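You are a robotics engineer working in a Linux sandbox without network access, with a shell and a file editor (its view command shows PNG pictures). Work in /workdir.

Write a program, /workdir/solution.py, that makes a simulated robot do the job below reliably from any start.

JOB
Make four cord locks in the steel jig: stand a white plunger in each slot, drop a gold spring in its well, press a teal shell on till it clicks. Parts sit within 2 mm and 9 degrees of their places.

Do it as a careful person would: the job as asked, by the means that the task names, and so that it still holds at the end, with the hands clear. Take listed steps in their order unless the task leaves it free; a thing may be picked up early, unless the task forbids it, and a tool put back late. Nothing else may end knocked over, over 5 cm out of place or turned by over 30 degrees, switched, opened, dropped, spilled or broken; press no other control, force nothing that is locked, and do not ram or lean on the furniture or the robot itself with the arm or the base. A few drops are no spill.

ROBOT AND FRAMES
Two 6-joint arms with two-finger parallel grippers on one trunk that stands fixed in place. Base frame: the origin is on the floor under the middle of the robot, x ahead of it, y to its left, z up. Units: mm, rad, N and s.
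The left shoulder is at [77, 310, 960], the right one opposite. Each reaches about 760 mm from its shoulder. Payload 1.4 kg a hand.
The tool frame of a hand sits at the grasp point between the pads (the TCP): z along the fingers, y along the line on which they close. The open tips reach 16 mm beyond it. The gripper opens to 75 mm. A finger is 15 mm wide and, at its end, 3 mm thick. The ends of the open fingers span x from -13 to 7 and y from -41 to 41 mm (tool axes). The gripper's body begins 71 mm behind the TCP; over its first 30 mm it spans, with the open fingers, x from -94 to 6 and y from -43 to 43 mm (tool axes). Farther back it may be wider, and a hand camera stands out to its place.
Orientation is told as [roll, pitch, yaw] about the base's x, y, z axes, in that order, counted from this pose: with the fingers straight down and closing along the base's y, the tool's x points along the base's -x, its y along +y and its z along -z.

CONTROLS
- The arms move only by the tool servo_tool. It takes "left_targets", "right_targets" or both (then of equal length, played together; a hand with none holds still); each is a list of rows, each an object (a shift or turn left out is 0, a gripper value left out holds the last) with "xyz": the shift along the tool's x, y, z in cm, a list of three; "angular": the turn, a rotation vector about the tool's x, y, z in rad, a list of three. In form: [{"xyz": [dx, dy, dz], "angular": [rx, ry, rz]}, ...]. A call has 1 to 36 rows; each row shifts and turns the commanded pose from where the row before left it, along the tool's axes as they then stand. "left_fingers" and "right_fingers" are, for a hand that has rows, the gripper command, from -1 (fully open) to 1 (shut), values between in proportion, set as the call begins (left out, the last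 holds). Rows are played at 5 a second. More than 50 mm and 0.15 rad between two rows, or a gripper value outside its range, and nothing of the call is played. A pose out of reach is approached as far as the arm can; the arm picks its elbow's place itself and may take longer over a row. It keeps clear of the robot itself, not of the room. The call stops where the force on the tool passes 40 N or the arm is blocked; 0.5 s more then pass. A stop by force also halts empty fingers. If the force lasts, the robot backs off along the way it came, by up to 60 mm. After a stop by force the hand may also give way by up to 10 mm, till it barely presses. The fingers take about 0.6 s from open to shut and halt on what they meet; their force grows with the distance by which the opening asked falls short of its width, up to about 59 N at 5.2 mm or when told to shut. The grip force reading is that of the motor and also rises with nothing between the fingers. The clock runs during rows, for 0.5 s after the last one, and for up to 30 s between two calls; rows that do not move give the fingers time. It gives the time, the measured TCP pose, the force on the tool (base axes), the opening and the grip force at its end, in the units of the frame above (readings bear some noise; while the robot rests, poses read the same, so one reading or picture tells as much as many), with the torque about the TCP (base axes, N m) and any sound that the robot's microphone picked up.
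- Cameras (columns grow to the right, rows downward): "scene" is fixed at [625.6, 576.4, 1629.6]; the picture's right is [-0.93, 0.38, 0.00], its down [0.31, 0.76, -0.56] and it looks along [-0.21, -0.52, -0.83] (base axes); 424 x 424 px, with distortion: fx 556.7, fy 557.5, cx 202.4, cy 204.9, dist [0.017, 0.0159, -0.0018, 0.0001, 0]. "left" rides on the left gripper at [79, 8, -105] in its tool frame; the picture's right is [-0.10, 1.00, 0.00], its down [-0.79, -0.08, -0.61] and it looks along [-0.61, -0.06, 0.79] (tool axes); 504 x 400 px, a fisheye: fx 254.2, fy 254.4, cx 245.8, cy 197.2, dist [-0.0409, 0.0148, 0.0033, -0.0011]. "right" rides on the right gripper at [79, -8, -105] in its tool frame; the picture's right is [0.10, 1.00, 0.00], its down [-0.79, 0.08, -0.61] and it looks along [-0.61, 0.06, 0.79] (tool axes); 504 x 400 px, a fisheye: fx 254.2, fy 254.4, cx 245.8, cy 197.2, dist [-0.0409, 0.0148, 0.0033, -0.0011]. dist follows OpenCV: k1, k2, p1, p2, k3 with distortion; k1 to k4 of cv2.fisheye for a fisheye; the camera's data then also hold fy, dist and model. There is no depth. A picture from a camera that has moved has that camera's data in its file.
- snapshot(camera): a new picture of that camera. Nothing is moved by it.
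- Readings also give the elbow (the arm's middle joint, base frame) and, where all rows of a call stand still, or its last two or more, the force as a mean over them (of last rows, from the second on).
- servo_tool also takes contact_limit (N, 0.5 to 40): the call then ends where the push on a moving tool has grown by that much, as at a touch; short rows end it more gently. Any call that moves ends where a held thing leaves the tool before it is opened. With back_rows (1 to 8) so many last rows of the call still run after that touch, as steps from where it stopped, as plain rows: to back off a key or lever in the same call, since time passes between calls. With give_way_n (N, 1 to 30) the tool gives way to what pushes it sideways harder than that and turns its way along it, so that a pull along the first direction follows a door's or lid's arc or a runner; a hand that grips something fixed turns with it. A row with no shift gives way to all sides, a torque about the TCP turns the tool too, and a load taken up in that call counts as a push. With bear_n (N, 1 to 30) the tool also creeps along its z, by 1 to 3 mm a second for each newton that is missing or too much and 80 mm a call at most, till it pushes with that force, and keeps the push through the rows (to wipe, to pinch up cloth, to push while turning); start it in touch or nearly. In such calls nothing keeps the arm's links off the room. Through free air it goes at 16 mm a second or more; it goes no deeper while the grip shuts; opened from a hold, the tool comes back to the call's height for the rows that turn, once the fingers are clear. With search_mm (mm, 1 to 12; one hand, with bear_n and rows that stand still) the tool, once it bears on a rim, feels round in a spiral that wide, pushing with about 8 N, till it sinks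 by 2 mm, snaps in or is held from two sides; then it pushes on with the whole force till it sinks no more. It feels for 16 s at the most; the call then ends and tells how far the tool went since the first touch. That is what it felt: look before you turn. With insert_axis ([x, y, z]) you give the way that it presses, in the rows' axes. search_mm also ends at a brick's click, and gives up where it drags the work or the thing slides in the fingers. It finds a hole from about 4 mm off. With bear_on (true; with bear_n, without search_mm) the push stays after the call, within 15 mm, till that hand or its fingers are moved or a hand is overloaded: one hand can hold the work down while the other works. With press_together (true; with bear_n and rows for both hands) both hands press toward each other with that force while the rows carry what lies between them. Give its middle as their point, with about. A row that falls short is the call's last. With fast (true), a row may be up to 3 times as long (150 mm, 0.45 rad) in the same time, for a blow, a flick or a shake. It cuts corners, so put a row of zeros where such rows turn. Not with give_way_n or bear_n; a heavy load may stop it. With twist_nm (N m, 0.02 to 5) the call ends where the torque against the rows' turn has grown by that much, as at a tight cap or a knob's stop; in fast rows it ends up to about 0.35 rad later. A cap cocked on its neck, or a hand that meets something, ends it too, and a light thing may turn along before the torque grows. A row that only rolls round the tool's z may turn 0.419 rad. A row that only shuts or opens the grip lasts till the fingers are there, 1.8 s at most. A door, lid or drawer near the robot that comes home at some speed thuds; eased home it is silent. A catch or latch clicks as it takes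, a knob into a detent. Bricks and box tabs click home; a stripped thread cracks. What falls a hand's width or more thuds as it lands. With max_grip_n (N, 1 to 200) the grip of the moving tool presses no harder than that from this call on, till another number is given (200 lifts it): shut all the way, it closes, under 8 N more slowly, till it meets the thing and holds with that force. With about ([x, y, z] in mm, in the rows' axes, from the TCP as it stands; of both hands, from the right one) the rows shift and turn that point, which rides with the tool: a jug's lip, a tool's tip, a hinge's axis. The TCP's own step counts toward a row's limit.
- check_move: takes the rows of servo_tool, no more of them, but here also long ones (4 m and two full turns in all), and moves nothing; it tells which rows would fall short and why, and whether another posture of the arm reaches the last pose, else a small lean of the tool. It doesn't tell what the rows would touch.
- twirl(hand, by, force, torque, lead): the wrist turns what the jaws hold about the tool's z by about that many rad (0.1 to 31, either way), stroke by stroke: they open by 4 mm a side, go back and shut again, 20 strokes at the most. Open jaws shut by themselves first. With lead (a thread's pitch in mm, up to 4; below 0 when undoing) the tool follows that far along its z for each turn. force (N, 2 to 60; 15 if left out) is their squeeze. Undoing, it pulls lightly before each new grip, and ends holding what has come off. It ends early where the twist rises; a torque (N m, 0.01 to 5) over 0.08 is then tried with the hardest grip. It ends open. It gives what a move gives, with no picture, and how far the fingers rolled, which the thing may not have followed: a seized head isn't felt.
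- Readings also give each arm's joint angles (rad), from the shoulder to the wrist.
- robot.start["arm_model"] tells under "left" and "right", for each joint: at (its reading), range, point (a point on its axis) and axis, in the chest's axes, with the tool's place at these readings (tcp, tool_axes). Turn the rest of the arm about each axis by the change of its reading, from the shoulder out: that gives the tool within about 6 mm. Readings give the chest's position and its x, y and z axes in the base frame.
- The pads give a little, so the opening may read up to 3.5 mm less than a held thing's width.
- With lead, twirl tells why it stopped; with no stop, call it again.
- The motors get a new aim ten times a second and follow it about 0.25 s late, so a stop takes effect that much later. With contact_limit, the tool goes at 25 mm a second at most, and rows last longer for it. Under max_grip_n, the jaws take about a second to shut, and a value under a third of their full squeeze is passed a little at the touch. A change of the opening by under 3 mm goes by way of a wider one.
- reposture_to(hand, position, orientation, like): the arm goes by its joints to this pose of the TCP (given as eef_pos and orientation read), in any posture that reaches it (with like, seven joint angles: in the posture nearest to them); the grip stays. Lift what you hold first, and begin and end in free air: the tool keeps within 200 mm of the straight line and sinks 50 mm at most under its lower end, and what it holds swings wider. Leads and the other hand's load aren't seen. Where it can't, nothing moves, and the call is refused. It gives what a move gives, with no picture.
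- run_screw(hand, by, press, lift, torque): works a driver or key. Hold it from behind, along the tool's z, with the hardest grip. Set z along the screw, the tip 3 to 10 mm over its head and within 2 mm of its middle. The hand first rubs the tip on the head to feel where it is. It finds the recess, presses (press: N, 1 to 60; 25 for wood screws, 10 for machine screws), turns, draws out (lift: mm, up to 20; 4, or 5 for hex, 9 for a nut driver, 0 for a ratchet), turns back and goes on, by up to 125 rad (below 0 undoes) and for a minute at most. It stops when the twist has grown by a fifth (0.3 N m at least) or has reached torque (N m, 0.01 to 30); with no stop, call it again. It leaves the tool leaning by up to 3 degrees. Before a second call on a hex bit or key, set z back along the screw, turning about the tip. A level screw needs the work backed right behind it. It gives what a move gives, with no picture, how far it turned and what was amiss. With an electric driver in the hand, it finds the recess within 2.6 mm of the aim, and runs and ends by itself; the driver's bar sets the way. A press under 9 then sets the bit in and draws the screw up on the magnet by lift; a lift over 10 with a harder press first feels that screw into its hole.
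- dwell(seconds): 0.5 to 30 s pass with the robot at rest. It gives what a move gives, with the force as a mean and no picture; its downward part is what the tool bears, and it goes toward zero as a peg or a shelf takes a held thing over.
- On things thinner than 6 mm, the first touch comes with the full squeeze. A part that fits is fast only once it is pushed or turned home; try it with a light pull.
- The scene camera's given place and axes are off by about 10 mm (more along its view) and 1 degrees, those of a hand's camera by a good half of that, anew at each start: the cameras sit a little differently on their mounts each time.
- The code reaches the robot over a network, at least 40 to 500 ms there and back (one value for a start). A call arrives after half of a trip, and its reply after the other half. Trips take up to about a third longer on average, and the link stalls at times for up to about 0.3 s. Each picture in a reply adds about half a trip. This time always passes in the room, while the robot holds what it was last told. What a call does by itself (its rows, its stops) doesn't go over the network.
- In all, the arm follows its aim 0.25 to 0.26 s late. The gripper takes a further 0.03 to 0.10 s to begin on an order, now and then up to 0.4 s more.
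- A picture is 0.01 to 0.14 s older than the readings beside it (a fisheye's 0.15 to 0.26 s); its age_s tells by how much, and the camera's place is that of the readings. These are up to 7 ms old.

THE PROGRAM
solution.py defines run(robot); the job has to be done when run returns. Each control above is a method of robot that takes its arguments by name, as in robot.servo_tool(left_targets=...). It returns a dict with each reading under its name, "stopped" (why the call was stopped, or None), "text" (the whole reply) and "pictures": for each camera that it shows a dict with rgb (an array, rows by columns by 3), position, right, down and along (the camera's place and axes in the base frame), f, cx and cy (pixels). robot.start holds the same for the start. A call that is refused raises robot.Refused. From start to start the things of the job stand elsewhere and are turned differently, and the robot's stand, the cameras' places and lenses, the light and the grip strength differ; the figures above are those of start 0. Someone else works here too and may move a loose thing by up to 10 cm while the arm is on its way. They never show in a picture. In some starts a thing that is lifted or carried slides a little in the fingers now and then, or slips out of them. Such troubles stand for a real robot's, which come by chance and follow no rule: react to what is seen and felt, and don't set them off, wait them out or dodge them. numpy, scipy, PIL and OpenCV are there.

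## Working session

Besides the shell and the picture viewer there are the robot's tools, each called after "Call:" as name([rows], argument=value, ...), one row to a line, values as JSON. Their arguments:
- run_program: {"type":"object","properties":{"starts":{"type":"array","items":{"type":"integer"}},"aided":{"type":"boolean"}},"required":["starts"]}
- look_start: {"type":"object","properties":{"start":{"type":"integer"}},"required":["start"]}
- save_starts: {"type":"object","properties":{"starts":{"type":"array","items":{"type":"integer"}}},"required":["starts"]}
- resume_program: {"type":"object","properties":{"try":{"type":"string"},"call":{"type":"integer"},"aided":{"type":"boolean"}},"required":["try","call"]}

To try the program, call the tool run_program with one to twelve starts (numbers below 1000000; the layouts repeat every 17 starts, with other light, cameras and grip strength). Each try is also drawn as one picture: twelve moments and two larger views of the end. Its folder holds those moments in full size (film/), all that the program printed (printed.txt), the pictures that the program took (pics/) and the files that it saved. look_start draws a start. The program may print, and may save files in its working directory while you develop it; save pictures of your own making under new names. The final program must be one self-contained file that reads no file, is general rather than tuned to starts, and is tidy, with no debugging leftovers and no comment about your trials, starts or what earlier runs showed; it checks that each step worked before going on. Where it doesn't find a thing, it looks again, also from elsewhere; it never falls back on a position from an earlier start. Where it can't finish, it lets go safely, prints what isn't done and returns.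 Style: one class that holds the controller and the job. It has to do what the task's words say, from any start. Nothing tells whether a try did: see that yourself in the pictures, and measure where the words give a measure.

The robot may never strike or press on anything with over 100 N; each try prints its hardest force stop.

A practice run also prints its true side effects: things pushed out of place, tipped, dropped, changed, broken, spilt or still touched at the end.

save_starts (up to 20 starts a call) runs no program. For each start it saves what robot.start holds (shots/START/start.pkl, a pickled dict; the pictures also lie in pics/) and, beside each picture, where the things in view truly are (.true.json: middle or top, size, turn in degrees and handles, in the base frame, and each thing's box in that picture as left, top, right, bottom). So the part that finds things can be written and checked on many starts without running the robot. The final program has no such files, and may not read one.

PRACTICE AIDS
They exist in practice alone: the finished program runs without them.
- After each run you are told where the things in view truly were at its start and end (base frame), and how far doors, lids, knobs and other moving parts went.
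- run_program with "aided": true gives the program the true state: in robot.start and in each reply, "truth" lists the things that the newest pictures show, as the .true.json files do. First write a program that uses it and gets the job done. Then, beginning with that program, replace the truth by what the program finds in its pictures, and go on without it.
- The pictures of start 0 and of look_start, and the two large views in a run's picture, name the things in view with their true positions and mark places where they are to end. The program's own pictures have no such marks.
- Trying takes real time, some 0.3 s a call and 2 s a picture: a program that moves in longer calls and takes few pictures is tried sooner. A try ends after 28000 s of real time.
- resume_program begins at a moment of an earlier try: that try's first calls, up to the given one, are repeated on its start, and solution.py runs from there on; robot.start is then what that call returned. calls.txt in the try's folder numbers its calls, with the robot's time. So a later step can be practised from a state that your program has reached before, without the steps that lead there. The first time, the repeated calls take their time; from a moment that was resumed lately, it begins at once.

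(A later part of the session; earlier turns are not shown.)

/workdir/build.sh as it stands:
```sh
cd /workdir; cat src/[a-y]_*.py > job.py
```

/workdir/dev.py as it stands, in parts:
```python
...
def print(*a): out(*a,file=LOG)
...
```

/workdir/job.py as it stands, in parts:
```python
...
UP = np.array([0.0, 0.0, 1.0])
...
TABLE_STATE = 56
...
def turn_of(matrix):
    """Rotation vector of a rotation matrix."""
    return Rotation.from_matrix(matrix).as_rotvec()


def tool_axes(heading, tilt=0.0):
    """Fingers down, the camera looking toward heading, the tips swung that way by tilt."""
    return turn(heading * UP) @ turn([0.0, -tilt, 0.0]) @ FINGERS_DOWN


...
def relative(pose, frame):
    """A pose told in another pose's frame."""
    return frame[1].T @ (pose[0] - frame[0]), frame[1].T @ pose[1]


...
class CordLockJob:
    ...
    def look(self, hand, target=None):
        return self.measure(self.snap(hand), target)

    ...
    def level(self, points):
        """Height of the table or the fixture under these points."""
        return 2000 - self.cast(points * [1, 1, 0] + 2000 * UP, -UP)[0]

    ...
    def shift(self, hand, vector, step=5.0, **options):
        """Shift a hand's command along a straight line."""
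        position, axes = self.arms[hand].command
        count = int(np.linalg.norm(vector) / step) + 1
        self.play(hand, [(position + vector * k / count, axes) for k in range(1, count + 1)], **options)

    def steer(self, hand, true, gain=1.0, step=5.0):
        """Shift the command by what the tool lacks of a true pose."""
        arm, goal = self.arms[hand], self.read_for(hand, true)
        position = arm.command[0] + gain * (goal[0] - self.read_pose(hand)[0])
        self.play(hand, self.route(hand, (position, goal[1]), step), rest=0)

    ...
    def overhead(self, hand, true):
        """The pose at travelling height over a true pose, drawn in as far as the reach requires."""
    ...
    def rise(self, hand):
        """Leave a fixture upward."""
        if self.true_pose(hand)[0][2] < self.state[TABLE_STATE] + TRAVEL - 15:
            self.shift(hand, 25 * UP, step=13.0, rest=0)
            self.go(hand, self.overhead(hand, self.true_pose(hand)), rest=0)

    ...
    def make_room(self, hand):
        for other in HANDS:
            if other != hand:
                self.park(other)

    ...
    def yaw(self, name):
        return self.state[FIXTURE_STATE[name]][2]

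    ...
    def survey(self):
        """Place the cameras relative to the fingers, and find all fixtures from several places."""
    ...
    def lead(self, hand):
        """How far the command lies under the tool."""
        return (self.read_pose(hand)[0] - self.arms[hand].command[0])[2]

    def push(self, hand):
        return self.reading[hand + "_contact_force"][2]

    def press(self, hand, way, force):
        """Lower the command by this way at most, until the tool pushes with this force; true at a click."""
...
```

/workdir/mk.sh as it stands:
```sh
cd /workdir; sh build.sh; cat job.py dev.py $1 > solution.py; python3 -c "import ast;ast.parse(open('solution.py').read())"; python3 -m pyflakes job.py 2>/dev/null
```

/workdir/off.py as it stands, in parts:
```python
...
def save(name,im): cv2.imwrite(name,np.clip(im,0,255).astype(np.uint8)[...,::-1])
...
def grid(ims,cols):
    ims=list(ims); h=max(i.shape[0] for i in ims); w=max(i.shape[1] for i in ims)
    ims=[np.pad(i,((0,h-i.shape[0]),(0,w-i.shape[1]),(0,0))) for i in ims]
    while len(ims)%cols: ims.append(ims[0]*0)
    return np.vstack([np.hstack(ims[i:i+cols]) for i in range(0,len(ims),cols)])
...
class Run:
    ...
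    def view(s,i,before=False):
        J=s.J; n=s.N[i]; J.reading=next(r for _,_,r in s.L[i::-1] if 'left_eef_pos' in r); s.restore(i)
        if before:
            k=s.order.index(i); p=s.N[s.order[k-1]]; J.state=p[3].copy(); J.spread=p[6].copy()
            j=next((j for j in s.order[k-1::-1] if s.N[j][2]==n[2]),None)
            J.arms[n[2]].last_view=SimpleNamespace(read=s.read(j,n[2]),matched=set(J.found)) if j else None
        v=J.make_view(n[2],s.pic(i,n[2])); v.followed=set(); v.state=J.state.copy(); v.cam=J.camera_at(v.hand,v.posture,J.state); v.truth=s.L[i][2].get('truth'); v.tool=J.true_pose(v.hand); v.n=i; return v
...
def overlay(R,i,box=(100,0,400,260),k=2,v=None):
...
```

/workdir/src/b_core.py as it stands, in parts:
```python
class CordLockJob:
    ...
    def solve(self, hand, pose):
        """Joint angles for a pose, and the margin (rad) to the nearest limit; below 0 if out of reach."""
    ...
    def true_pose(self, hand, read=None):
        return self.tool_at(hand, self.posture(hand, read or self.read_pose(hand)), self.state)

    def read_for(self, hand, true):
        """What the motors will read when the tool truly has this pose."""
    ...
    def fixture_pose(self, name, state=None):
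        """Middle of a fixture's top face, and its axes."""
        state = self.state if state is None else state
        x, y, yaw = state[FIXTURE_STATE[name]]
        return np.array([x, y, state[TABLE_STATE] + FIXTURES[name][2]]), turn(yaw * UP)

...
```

View /workdir/pics/m.png

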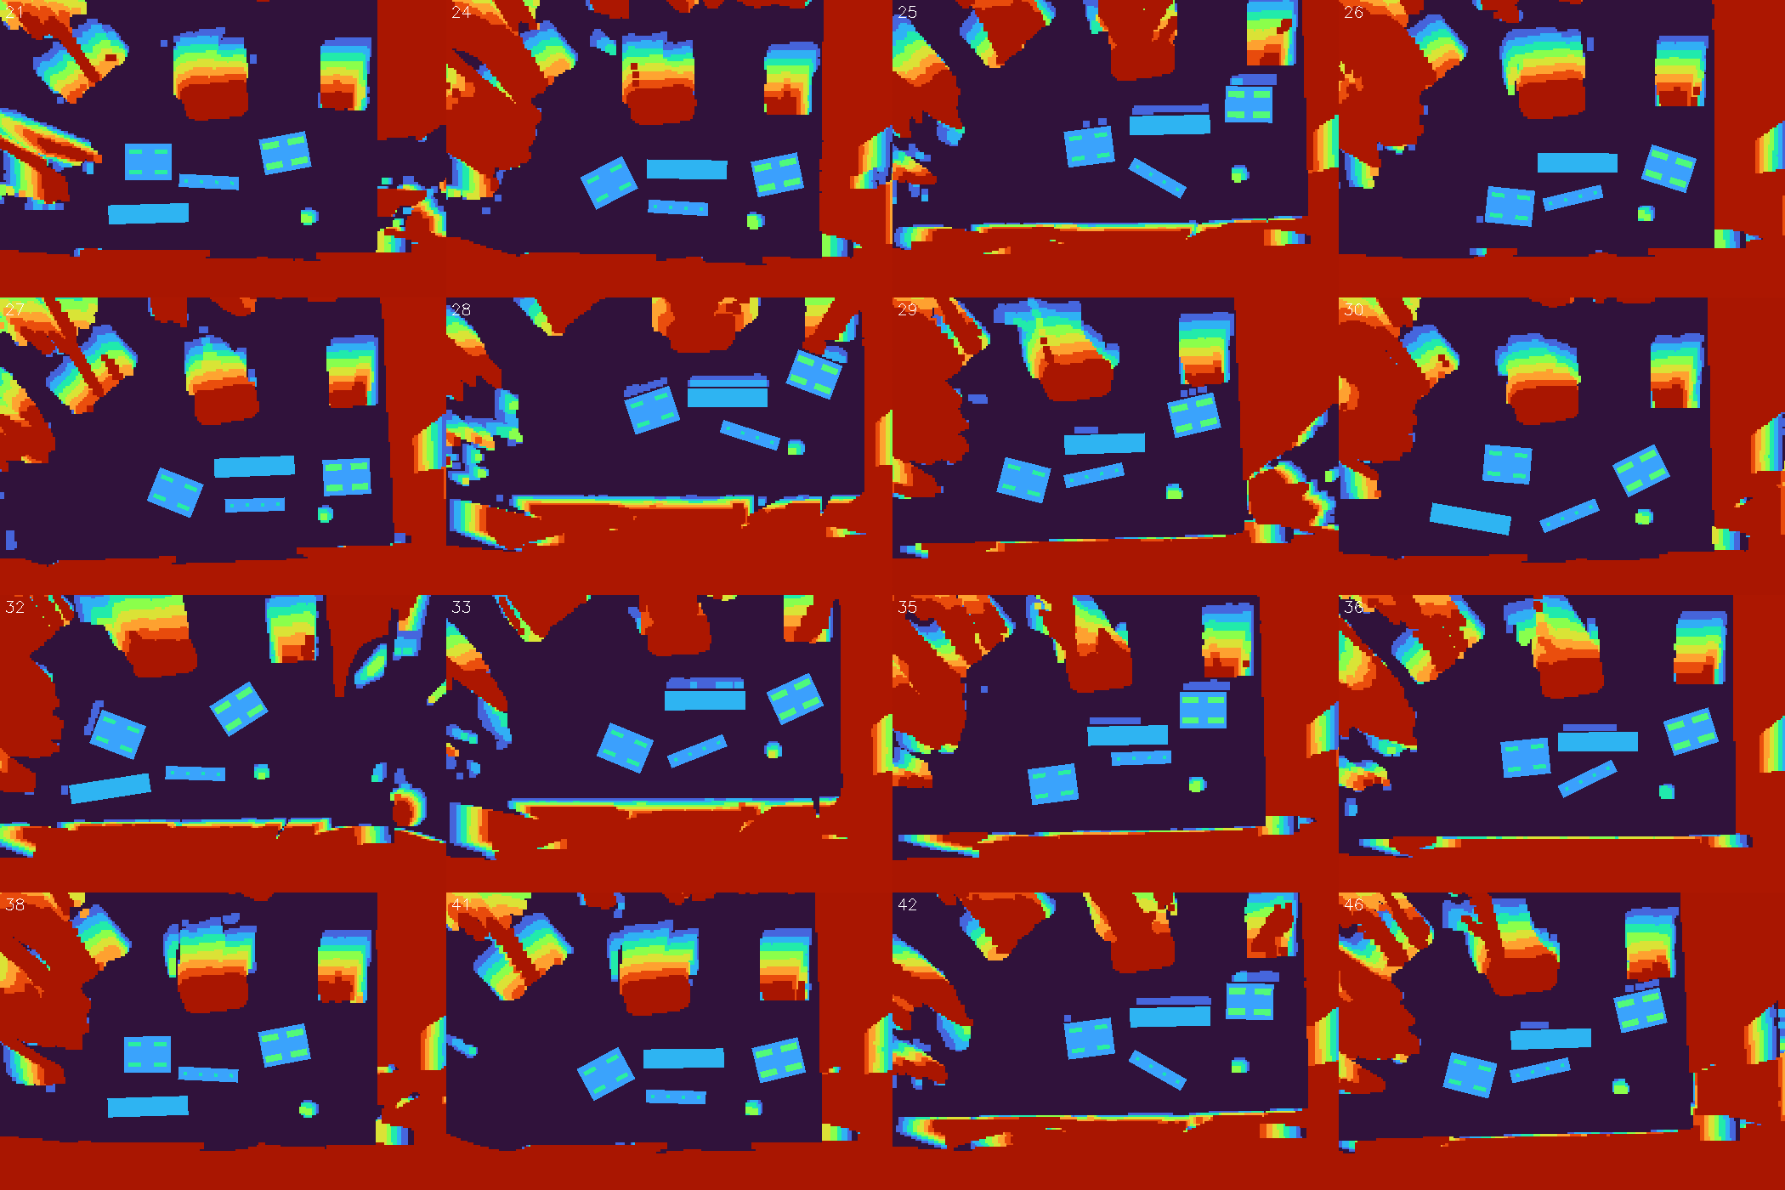

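```bash
cd /workdir; python3 - <<'E'
from off import *
R=Run('012_start38')
for i in range(285,297):
    n,k,r=R.L[i]
    if n!='snapshot':
        h='left' if 'left_targets' in k else 'right'; print(i,h,len(k[h+'_targets']),r[h+'_eef_pos'],r[h+'_orientation'],r[h+'_joint angles'],r['stopped'],[l for l in r['text'].split('\n') if ':' not in l[:28]][:3])
J=R.J; v=R.view(289); p=J.true_pose('left'); t0=time.time()
for _ in range(100): J.read_for('left',p)
print(time.time()-t0); t0=time.time()
for _ in range(100): J.solve('left',p)
print(time.time()-t0); print(J.arms['left'].limits); print(R.L[288][2]['text'][:900])
E
```

```text
285 left 7 [243.2, 322.1, 841.8] [0.024, -0.248, 1.529] [-0.126, -0.18, 0.0, 2.541, 0.763, 1.819, 1.403] None ["left joints allow a turn about the tool's z of: [3.84, -0.524]"]
286 left 2 [243.0, 322.1, 866.9] [0.026, -0.248, 1.527] [-0.126, -0.237, 0.0, 2.473, 0.89, 1.819, 1.403] None ["left joints allow a turn about the tool's z of: [3.84, -0.524]"]
287 left 1 [243.0, 323.2, 866.1] [0.024, -0.248, 1.531] [-0.133, -0.237, 0.0, 2.475, 0.885, 1.819, 1.4] None ["left joints allow a turn about the tool's z of: [3.84, -0.524]"]
288 left 32 [209.4, 319.9, 854.9] [0.1, -0.054, 0.55] [-0.126, -0.197, 0.0, 2.515, 0.815, 1.684, 0.426] None ["left hand out of reach, approached as far as the arm can: row 10 (row 10: the arm would meet the robot's body; short by 2.0 mm and 0.087 rad)", "left joints allow a turn about the tool's z of: [0.0, -1.396]"]
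290 left 14 [209.5, 319.9, 854.8] [0.1, -0.054, 0.55] [-0.126, -0.197, 0.0, 2.515, 0.815, 1.684, 0.426] None ["left hand out of reach, approached as far as the arm can: row 1 (row 1: the arm would meet the robot's body; short by 2.0 mm and 0.105 rad)", "left joints allow a turn about the tool's z of: [0.0, -1.396]"]
292 left 6 [210.7, 319.3, 853.3] [0.096, -0.06, 0.546] [-0.124, -0.195, 0.0, 2.519, 0.803, 1.682, 0.426] None ["left hand out of reach, approached as far as the arm can: row 1 (row 1: the arm would meet the robot's body; short by 15.0 mm and 0.07 rad)", "left joints allow a turn about the tool's z of: [0.0, -1.745]"]
294 left 13 [240.8, 306.3, 831.9] [0.022, -0.152, 1.52] [-0.131, -0.154, 0.0, 2.571, 0.719, 1.724, 1.391] None ["left joints allow a turn about the tool's z of: [3.84, -0.524]"]
296 left 2 [241.4, 306.4, 856.2] [0.019, -0.152, 1.522] [-0.133, -0.22, 0.0, 2.51, 0.843, 1.724, 1.391] None ["left joints allow a turn about the tool's z of: [3.84, -0.524]"]
0.23488926887512207
0.009921073913574219
[[-2.58  3.02]
 [-1.54  2.06]
 [ 0.55  3.05]
 [-1.54  1.54]
 [ 0.03  3.11]
 [-2.06  2.06]]
time_s: 402.3
left_eef_pos: [209.4, 319.9, 854.9]
left_orientation: [0.1, -0.054, 0.55]
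left_contact_force: [-0.4, 0.1, 0.4]
left_ft_torque: [0.0, 0.07, -0.01]
left_opening: 69.5
left_grip_force: 0.1
left_joint angles: [-0.126, -0.197, 0.0, 2.515, 0.815, 1.684, 0.426]
left_elbow: [28.8, 298.0, 1217.2]
left hand out of reach, approached as far as the arm can: row 10 (row 10: the arm would meet the robot's body; short by 2.0 mm and 0.087 rad)
right_eef_pos: [267.9, -460.5, 981.5]
right_orientation: [0.005, -0.024, 0.005]
right_contact_force: [0.3, -0.3, -0.4]
right_ft_torque: [-0.03, -0.01, -0.01]
right_opening: 11.6
right_grip_force: 0.1
right_joint angles: [-0.576, 0.084, 0.0, 1.73, 1.312, 1.552, -0.581]
right_elbow: [93.2, -323.2, 1225.5]
left joints allow a turn about the tool's z of: [0.0, -1.396]
chest position: [-0.1, 0.1, 960.1]
chest axes: [[1.0, 0.0, 0.0], [0.0, 1.0, 0.0], [0.0, 
```

```bash
cd /workdir; cat > x5.py <<'E'
def go(J,r):
    J.survey(); h='left'; J.make_room(h); R=r.r
    def chk(h,pose):
        s,a=relative(pose,J.arms[h].command); return R.check_move(**{h+'_targets':[{'xyz':(s/10).tolist(),'angular':turn_of(a).tolist()}]})
    J.go(h,(np.array([300,310,900.]),tool_axes(0,0.1)))
    for p in ([300,300,800],[150,310,860]):
        q=chk(h,(np.array(p,float),tool_axes(0,0.17))); print('CHK',{k:v for k,v in q.items() if not k.startswith(('left_','right_','chest'))})
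    for z in (760,868):
      for y in (310,200,60):
        for hd,tilt in ((0,0.17),(0,0.6),(0,0.87),(0,-0.7),(-1.5,0.17),(-1.5,0.87),(-1.5,-0.7)):
            o=''
            for x in range(150,351,25):
                pose=(np.array([x,y,z],float),tool_axes(hd,tilt))
                if J.solve(h,pose)[1]<0: o+='-'; continue
                t=chk(h,pose)['text']; o+='B' if 'body' in t or 'itself' in t else 'x' if 'short' in t and 'row 1' in t else '.'
            print('MAP',z,y,hd,tilt,o)
    tips=np.array([[7,0,16.],[-6,0,16]])
    for tilt in (0.17,-0.6,-0.7,-0.78,-0.86,0.17,0.8,0.87,0.95,1.02):
        A=tool_axes(-1.2,tilt); low=(tips@A.T)[:,2].min(); P=np.array([300,260,J.state[TABLE_STATE]-low])
        try:
            J.rise(h); J.go(h,J.overhead(h,(P,A)),opening=12.0); J.look(h); J.go(h,(P+30*UP,A)); J.look(h); J.steer(h,(P+14*UP,A)); J.press(h,30,4.0); v=J.look(h); p,B=J.true_pose(h)
            print('TOUCH',tilt,v.n,'tip',round((p+tips@B.T)[:,2].min()-J.state[TABLE_STATE],1),'tilt',round(np.arctan2(-B[2,0],-B[2,2]),3),'F',J.push(h),'T',J.reading[h+'_ft_torque'],'lead',round(J.lead(h),1),v.matched)
        except Setback as e: print('TOUCH',tilt,e)
    J.rise(h)
E
sh mk.sh x5.py
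```

```text
(no output)
```

Call:
run_program(starts=[11], aided=true)

```text
start 11: the program ran to its end; ended at 224 s after 462 calls; force stops 0; side effects: none; picture: runs/013_start11/film.png
truly, at the start (base frame, mm): steel jig middle [515.0, -60.0, 750.0], turned -90.0 degrees; white plunger middle [453.0, 138.0, 762.0], turned -72.0 degrees; white plunger middle [472.0, 81.0, 762.0], turned -72.0 degrees; white plunger middle [499.0, 153.0, 762.0], turned -72.0 degrees; white plunger middle [518.0, 96.0, 762.0], turned -72.0 degrees; teal shell middle [558.0, -228.0, 763.0], turned -111.0 degrees; teal shell middle [537.0, -284.0, 763.0], turned -111.0 degrees; teal shell middle [603.0, -245.0, 763.0], turned -111.0 degrees; teal shell middle [582.0, -301.0, 763.0], turned -111.0 degrees; finished teal lock middle [395.0, -220.0, 746.0], turned -78.0 degrees; spring holder middle [426.0, -114.0, 749.0], turned -108.0 degrees; narrow yellow prong middle [368.0, 513.0, 745.0], turned -94.0 degrees; shell holder middle [570.0, -264.0, 749.0], turned -111.0 degrees; plunger holder middle [485.0, 117.0, 749.0], turned -72.0 degrees; lid middle [660.0, 0.0, 799.0], turned 98.0 degrees
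truly, at the end (base frame, mm): steel jig middle [515.0, -60.0, 750.0], turned -90.0 degrees; white plunger middle [453.0, 138.0, 762.0], turned -72.0 degrees; white plunger middle [472.0, 81.0, 762.0], turned -72.0 degrees; white plunger middle [499.0, 153.0, 762.0], turned -72.0 degrees; white plunger middle [518.0, 96.0, 762.0], turned -72.0 degrees; teal shell middle [558.0, -228.0, 763.0], turned -111.0 degrees; teal shell middle [537.0, -284.0, 763.0], turned -111.0 degrees; teal shell middle [603.0, -245.0, 763.0], turned -111.0 degrees; teal shell middle [582.0, -301.0, 763.0], turned -111.0 degrees; plunger holder middle [485.0, 117.0, 749.0], turned -72.0 degrees; narrow yellow prong middle [368.0, 513.0, 745.0], turned -94.0 degrees; finished teal lock middle [395.0, -220.0, 746.0], turned -78.0 degrees; spring holder middle [426.0, -114.0, 749.0], turned -108.0 degrees; shell holder middle [570.0, -264.0, 749.0], turned -111.0 degrees; lid middle [660.0, 0.0, 799.0], turned 98.0 degrees
END stages [0, 0, 0, 0] calls 152
```

```bash
cd /workdir; grep -E 'CHK|MAP|TOUCH|Trace|Error' runs/013*/dev.txt | cut -c1-900
```

```text
CHK {'stopped': None, 'text': 'every row is in reach', 'every row is in reach': '', 'truth': [{'name': 'steel jig', 'centre': [515.0, -60.0, 750.0], 'size': [188.0, 44.0, 21.0], 'yaw': -90.0, 'tilt': 0, 'foot_top_z': [740.0, 761.0]}, {'name': 'white plunger', 'centre': [453.0, 138.0, 762.0], 'size': [26.0, 6.0, 19.0], 'yaw': -72.0, 'tilt': 0, 'foot_top_z': [752.0, 771.0]}, {'name': 'white plunger', 'centre': [472.0, 81.0, 762.0], 'size': [26.0, 6.0, 19.0], 'yaw': -72.0, 'tilt': 0, 'foot_top_z': [752.0, 771.0]}, {'name': 'white plunger', 'centre': [499.0, 153.0, 762.0], 'size': [26.0, 6.0, 19.0], 'yaw': -72.0, 'tilt': 0, 'foot_top_z':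 [752.0, 771.0]}, {'name': 'gold spring', 'centre': [420.0, -131.0, 760.0], 'size': [4.0, 4.0, 16.0], 'yaw': -148.0, 'tilt': 0, 'foot_top_z': [752.0, 768.0]}, {'name': 'white plunger', 'centre': [518.0, 96.0, 762.0], 'size': [26.0, 6.0, 19.0], 'yaw': -72.0, '
CHK {'stopped': None, 'text': "left hand would fall short: row 1 (row 1: the arm would meet the robot's body; short by 88.0 mm and 0.035 rad; no clear posture reaches the last pose from here)", 'left hand would fall short': "row 1 (row 1: the arm would meet the robot's body; short by 88.0 mm and 0.035 rad; no clear posture reaches the last pose from here)", 'truth': [{'name': 'steel jig', 'centre': [515.0, -60.0, 750.0], 'size': [188.0, 44.0, 21.0], 'yaw': -90.0, 'tilt': 0, 'foot_top_z': [740.0, 761.0]}, {'name': 'white plunger', 'centre': [453.0, 138.0, 762.0], 'size': [26.0, 6.0, 19.0], 'yaw': -72.0, 'tilt': 0, 'foot_top_z': [752.0, 771.0]}, {'name': 'white plunger', 'centre': [472.0, 81.0, 762.0], 'size': [26.0, 6.0, 19.0], 'yaw': -72.0, 'tilt': 0, 'foot_top_z': [752.0, 771.0]}, {'name': 'white plunger', 'centre': [499.0, 153.0, 762.0], 'size': [26.0, 6.0, 19.0], 'yaw': -72.0, 'tilt':
MAP 760 310 0 0.17 -BBBBB...
MAP 760 310 0 0.6 -----BB..
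MAP 760 310 0 0.87 --------.
MAP 760 310 0 -0.7 .........
MAP 760 310 -1.5 0.17 -B.......
MAP 760 310 -1.5 0.87 --------.
MAP 760 310 -1.5 -0.7 BB.......
MAP 760 200 0 0.17 BBBBBB...
MAP 760 200 0 0.6 ---BBBB..
MAP 760 200 0 0.87 ------BB.
MAP 760 200 0 -0.7 .........
MAP 760 200 -1.5 0.17 BBB......
MAP 760 200 -1.5 0.87 --B......
MAP 760 200 -1.5 -0.7 BB.......
MAP 760 60 0 0.17 BBBBBB...
MAP 760 60 0 0.6 BBBBBBB..
MAP 760 60 0 0.87 BBBBBBBB.
MAP 760 60 0 -0.7 .......--
MAP 760 60 -1.5 0.17 BBB......
MAP 760 60 -1.5 0.87 -BB......
MAP 760 60 -1.5 -0.7 BB.....--
MAP 868 310 0 0.17 BBBB.....
MAP 868 310 0 0.6 BBBBB....
MAP 868 310 0 0.87 ---BB....
MAP 868 310 0 -0.7 B.....---
MAP 868 310 -1.5 0.17 B........
MAP 868 310 -1.5 0.87 --------.
MAP 868 310 -1.5 -0.7 BB.......
MAP 868 200 0 0.17 B........
MAP 868 200 0 0.6 BBBB.....
MAP 868 200 0 0.87 BBBBB....
MAP 868 200 0 -0.7 B.....---
MAP 868 200 -1.5 0.17 B........
MAP 868 200 -1.5 0.87 B........
MAP 868 200 -1.5 -0.7 BB.......
MAP 868 60 0 0.17 B........
MAP 868 60 0 0.6 B........
MAP 868 60 0 0.87 B........
MAP 868 60 0 -0.7 BB...----
MAP 868 60 -1.5 0.17 B........
MAP 868 60 -1.5 0.87 B........
MAP 868 60 -1.5 -0.7 ---------
TOUCH 0.17 34 tip 1.9 tilt 0.162 F 7.5 T [0.0, 0.09, 0.01] lead 0.9 set()
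TOUCH -0.6 47 tip 6.2 tilt -0.602 F 4.3 T [-0.09, -0.02, 0.02] lead 2.4 {'plunger'}
TOUCH -0.7 58 tip 8.7 tilt -0.701 F 4.3 T [-0.35, -0.11, 0.01] lead 1.9 {'plunger'}
TOUCH -0.78 66 tip 17.9 tilt -0.782 F 8.0 T [-0.89, -0.15, 0.13] lead 4.8 {'plunger'}
TOUCH -0.86 74 tip 28.9 tilt -0.895 F 17.5 T [-1.98, -0.61, 0.38] lead 15.5 set()
TOUCH 0.17 88 tip 2.5 tilt 0.166 F 5.8 T [-0.01, 0.05, -0.01] lead 0.8 set()
TOUCH 0.8 103 tip 0.6 tilt 0.802 F 4.2 T [0.02, -0.01, -0.01] lead 1.5 {'plunger'}
TOUCH 0.87 118 tip 0.3 tilt 0.87 F 8.6 T [0.11, -0.04, 0.01] lead 1.4 {'plunger'}
TOUCH 0.95 133 tip 0.4 tilt 0.951 F 10.6 T [0.05, -0.01, 0.07] lead 1.5 {'plunger'}
TOUCH 1.02 149 tip -0.1 tilt 1.023 F 8.6 T [0.07, -0.08, 0.01] lead 1.0 set()
```

```bash
cd /workdir; python3 - <<'E'
from off import *
R=Run('013_start11')
for i in list(range(26,60)):
    n,k,r=R.L[i]
    if n=='servo_tool': print(i,r['left_eef_pos'],r['left_contact_force'],r['left_ft_torque'])
save('pics/m.png',grid([overlay(R,i,(0,0,504,400),0.9) for i in (47,58,133,149)],4))
E
```

```text
27 [300.4, 261.4, 767.3] [-0.8, 0.0, 1.3] [0.02, 0.03, 0.04]
28 [300.3, 260.4, 764.5] [-0.9, -0.4, 1.9] [0.02, 0.02, -0.02]
29 [299.7, 261.1, 762.5] [-0.6, -0.9, 1.9] [-0.01, 0.04, 0.02]
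30 [299.7, 261.1, 760.7] [0.5, 0.1, 0.4] [0.03, 0.02, -0.02]
31 [299.9, 261.0, 758.0] [0.2, -0.9, 1.4] [0.01, 0.04, 0.01]
32 [299.7, 261.4, 756.3] [-0.9, -0.6, 1.3] [0.03, 0.02, -0.01]
33 [299.9, 261.3, 755.1] [-1.2, -0.7, 7.5] [0.0, 0.09, 0.01]
35 [300.2, 261.4, 778.3] [0.4, -0.1, -1.3] [0.01, -0.03, 0.02]
36 [301.2, 261.4, 863.4] [0.0, -0.6, -1.7] [-0.02, -0.04, -0.02]
37 [303.3, 259.7, 864.4] [-0.6, 1.4, 1.1] [-0.02, 0.02, 0.02]
39 [301.0, 259.9, 784.3] [-1.9, 1.0, 1.4] [-0.02, 0.02, 0.0]
41 [302.7, 258.8, 769.2] [-2.1, 0.0, 1.1] [-0.01, 0.02, 0.01]
42 [303.2, 258.8, 766.9] [-0.5, 1.4, 1.4] [0.0, -0.01, 0.03]
43 [303.0, 259.1, 764.8] [-1.4, 1.3, 0.9] [0.0, 0.08, 0.02]
44 [303.1, 259.3, 762.7] [-1.4, 0.9, 0.8] [0.0, 0.02, 0.05]
45 [303.1, 259.3, 761.0] [-1.7, 0.8, 0.7] [0.0, 0.06, -0.01]
46 [302.9, 259.2, 760.5] [-0.8, 0.6, 4.3] [-0.09, -0.02, 0.02]
48 [304.4, 259.5, 781.0] [1.4, -0.7, -1.6] [0.02, -0.01, 0.06]
49 [304.8, 260.0, 864.3] [0.9, -0.2, -1.6] [-0.03, -0.03, -0.02]
50 [303.9, 258.7, 864.8] [0.0, 1.0, 0.5] [-0.01, -0.02, -0.02]
52 [303.0, 260.1, 785.2] [-1.7, 0.0, 1.4] [0.01, 0.01, 0.05]
54 [302.5, 259.0, 767.7] [-2.0, 0.3, 1.5] [-0.01, 0.01, -0.03]
55 [302.4, 259.1, 765.8] [-1.5, 0.9, 1.8] [0.02, 0.02, 0.01]
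56 [303.5, 258.3, 763.9] [-0.8, 1.2, 1.9] [0.02, 0.0, 0.02]
57 [303.6, 258.4, 762.6] [-1.3, 1.9, 4.3] [-0.35, -0.11, 0.01]
59 [304.0, 258.4, 783.4] [-0.3, -0.2, -1.4] [-0.01, -0.03, 0.0]
```

View /workdir/pics/m.png

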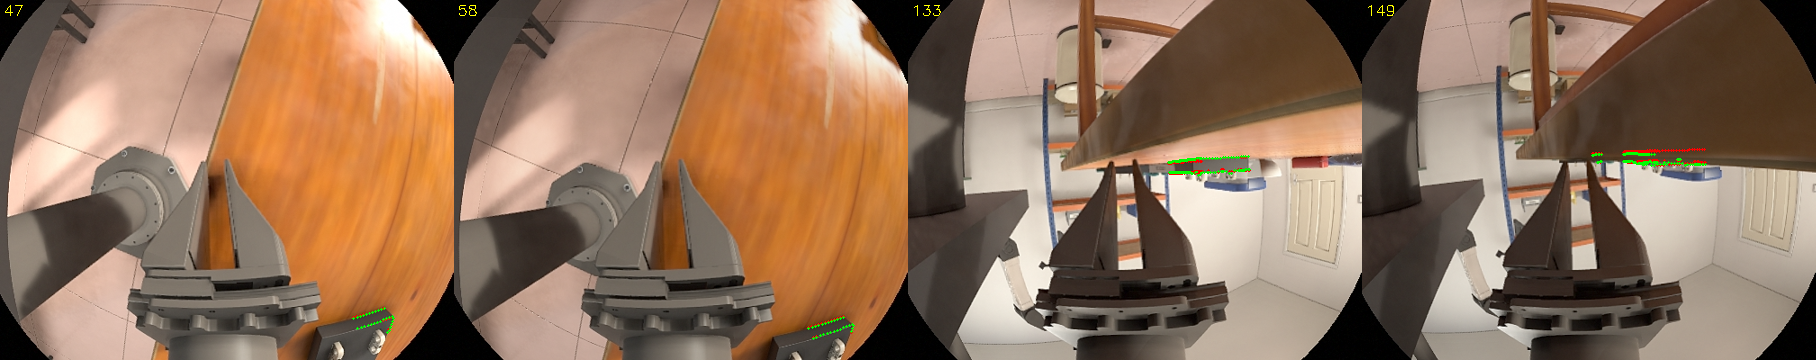

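```bash
cd /workdir; cat > x5.py <<'E'
def go(J,r):
    J.survey(); h='left'; J.make_room(h)
    tips=np.array([[7,0,16.],[-6,0,16]])
    def touch(P,hd,tilt):
        A=tool_axes(hd,tilt); low=(tips@A.T)[:,2].min(); T=P-low*UP
        try:
            J.rise(h); J.go(h,J.overhead(h,(T,A)),opening=10.0); J.look(h,'plunger'); J.go(h,(T+25*UP,A)); J.look(h,'plunger'); J.steer(h,(T+9*UP,A)); v=J.look(h,'plunger'); o=''
            for k in range(24):
                J.shift(h,-1.0*UP,rest=1); p,B=J.true_pose(h); o+=f" {(p+tips@B.T)[:,2].min()-J.level(P):.1f}/{J.push(h):.0f}"
                if J.push(h)>5: break
            v=J.look(h,'plunger'); p,B=J.true_pose(h)
            print('TOUCH',tilt,v.n,'tip',round((p+tips@B.T)[:,2].min()-J.level(P),1),'tilt',round(np.arctan2(-B[2,0],-B[2,2]),3),'T',J.reading[h+'_ft_torque'],v.matched,o[-60:])
        except Setback as e: print('TOUCH',tilt,e)
    c,A=J.fixture_pose('plunger'); hd=(J.yaw('plunger')+np.pi)%np.pi-np.pi
    for tilt in (0.17,0,-0.17,-0.35,-0.5,-0.6,-0.7,0.35,0.6,0.85): touch(J.fixture_pose('plunger')[0],hd,tilt)
    for tilt in (0.6,0.85,0.92,0.99,1.06): touch(np.r_[J.fixture_pose('plunger')[0][:2]+[-10,120],J.state[TABLE_STATE]],-1.4,tilt)
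    J.rise(h)
E
sh mk.sh x5.py
```

```text
(no output)
```

Call:
run_program(starts=[8], aided=true)

```text
start 8: the program ran to its end; ended at 300 s after 269 calls; force stops 0; side effects: none; picture: runs/014_start8/film.png
truly, at the start (base frame, mm): steel jig middle [465.0, -60.0, 750.0], turned -90.0 degrees; white plunger middle [391.0, 158.0, 762.0], turned -84.0 degrees; white plunger middle [397.0, 98.0, 762.0], turned -84.0 degrees; white plunger middle [439.0, 163.0, 762.0], turned -84.0 degrees; white plunger middle [445.0, 104.0, 762.0], turned -84.0 degrees; teal shell middle [475.0, -217.0, 763.0], turned -93.0 degrees; teal shell middle [472.0, -277.0, 763.0], turned -93.0 degrees; teal shell middle [523.0, -219.0, 763.0], turned -93.0 degrees; teal shell middle [520.0, -279.0, 763.0], turned -93.0 degrees; finished teal lock middle [345.0, -220.0, 746.0], turned -78.0 degrees; spring holder middle [340.0, -28.0, 749.0], turned -121.0 degrees; shell holder middle [497.0, -248.0, 749.0], turned -93.0 degrees; plunger holder middle [418.0, 131.0, 749.0], turned -84.0 degrees; lid middle [610.0, 0.0, 799.0], turned 98.0 degrees; lidded box for finished locks middle [610.0, 0.0, 770.0], turned 98.0 degrees; ink pad middle [670.0, -300.0, 748.0], turned 90.0 degrees
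truly, at the end (base frame, mm): steel jig middle [465.0, -60.0, 750.0], turned -90.0 degrees; white plunger middle [391.0, 158.0, 762.0], turned -84.0 degrees; white plunger middle [397.0, 98.0, 762.0], turned -84.0 degrees; white plunger middle [439.0, 163.0, 762.0], turned -84.0 degrees; white plunger middle [445.0, 104.0, 762.0], turned -84.0 degrees; teal shell middle [475.0, -217.0, 763.0], turned -93.0 degrees; teal shell middle [472.0, -277.0, 763.0], turned -93.0 degrees; teal shell middle [523.0, -219.0, 763.0], turned -93.0 degrees; teal shell middle [520.0, -279.0, 763.0], turned -93.0 degrees; plunger holder middle [418.0, 131.0, 749.0], turned -84.0 degrees; clear bag of shells middle [697.0, 308.0, 752.0]; spring holder middle [340.0, -28.0, 749.0], turned -121.0 degrees; lid middle [610.0, 0.0, 799.0], turned 98.0 degrees; lidded box for finished locks middle [610.0, 0.0, 770.0], turned 98.0 degrees; finished teal lock middle [345.0, -220.0, 746.0], turned -78.0 degrees; shell holder middle [497.0, -248.0, 749.0], turned -93.0 degrees
END stages [0, 0, 0, 0] calls 270
```

```bash
cd /workdir; grep -E 'TOUCH|Trace|Error' runs/014*/dev.txt | cut -c1-300
```

```text
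TOUCH 0.17 36 tip -0.2 tilt 0.162 T [0.02, 0.05, 0.0] {'plunger'} .8/1 6.4/2 5.5/0 4.5/1 3.0/0 2.9/1 1.9/1 0.5/1 -0.1/3 -0.5/6
TOUCH 0 56 tip -0.1 tilt 0.002 T [-0.03, 0.06, 0.04] {'plunger'} .6/1 5.5/1 4.3/1 3.6/1 2.9/1 0.8/1 0.3/2 0.1/3 -0.3/5 -0.5/7
TOUCH -0.17 75 tip 0.2 tilt -0.165 T [-0.07, 0.02, 0.0] {'plunger'} .4/1 5.6/0 4.4/-0 3.4/1 3.4/1 1.6/-0 0.5/2 0.5/3 0.1/4 0.0/5
TOUCH -0.35 96 tip 0.4 tilt -0.348 T [-0.08, -0.03, -0.02] {'plunger'}  5.2/1 4.2/1 3.1/0 2.2/1 2.2/0 0.9/2 0.6/2 0.4/3 0.4/4 0.2/5
TOUCH -0.5 118 tip 0.5 tilt -0.51 T [-0.03, 0.04, 0.05] {'plunger'} 4.5/0 3.6/0 2.4/1 1.1/-0 0.7/2 0.6/2 0.6/3 0.4/5 0.3/3 0.2/5
TOUCH -0.6 a pose is out of the left arm's reach
TOUCH -0.7 a pose is out of the left arm's reach
TOUCH 0.35 137 tip -0.2 tilt 0.343 T [0.07, 0.0, 0.0] {'spring', 'plunger'} 1/1 6.1/1 4.6/0 4.3/1 2.8/-0 2.4/0 1.2/1 1.2/1 -0.3/4 -0.6/5
TOUCH 0.6 157 tip -0.6 tilt 0.6 T [0.05, 0.04, 0.0] {'jig', 'plunger'} 6.6/1 5.2/1 4.0/1 3.3/0 2.2/1 1.4/1 0.7/1 0.2/4 0.1/4 -0.2/6
TOUCH 0.85 180 tip -0.6 tilt 0.882 T [-0.06, 0.08, 0.01] {'plunger'} 1.9/1 0.7/0 -0.7/2 -0.6/0 -0.9/2 -0.9/3 -1.2/5 -1.3/5 -1.4/5
TOUCH 0.6 199 tip -0.3 tilt 0.605 T [0.06, 0.11, -0.04] {'plunger'} 4/-0 6.1/1 5.1/1 5.1/0 3.9/1 3.2/1 2.1/1 0.2/2 -0.1/4 -0.3/8
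TOUCH 0.85 218 tip -2.1 tilt 0.853 T [0.03, 0.06, -0.02] {'plunger'} 8/1 6.5/1 4.9/1 3.6/1 2.8/1 1.8/1 1.0/1 -0.3/1 -0.5/2 -0.7/6
TOUCH 0.92 239 tip -0.7 tilt 0.917 T [0.01, 0.03, -0.03] {'plunger'}  1.7/2 0.6/2 0.2/1 -1.0/0 -2.2/0 -2.4/3 -2.4/3 -2.6/4 -2.8/5
TOUCH 0.99 257 tip 1.2 tilt 0.982 T [0.82, 0.09, 0.09] set()  8.2/0 6.9/2 6.5/2 4.8/1 4.5/1 3.5/1 1.9/2 1.8/2 1.2/6
TOUCH 1.06 267 tip 14.2 tilt 1.006 T [1.99, 0.3, 0.1] {'plunger'}  13.5/15
```

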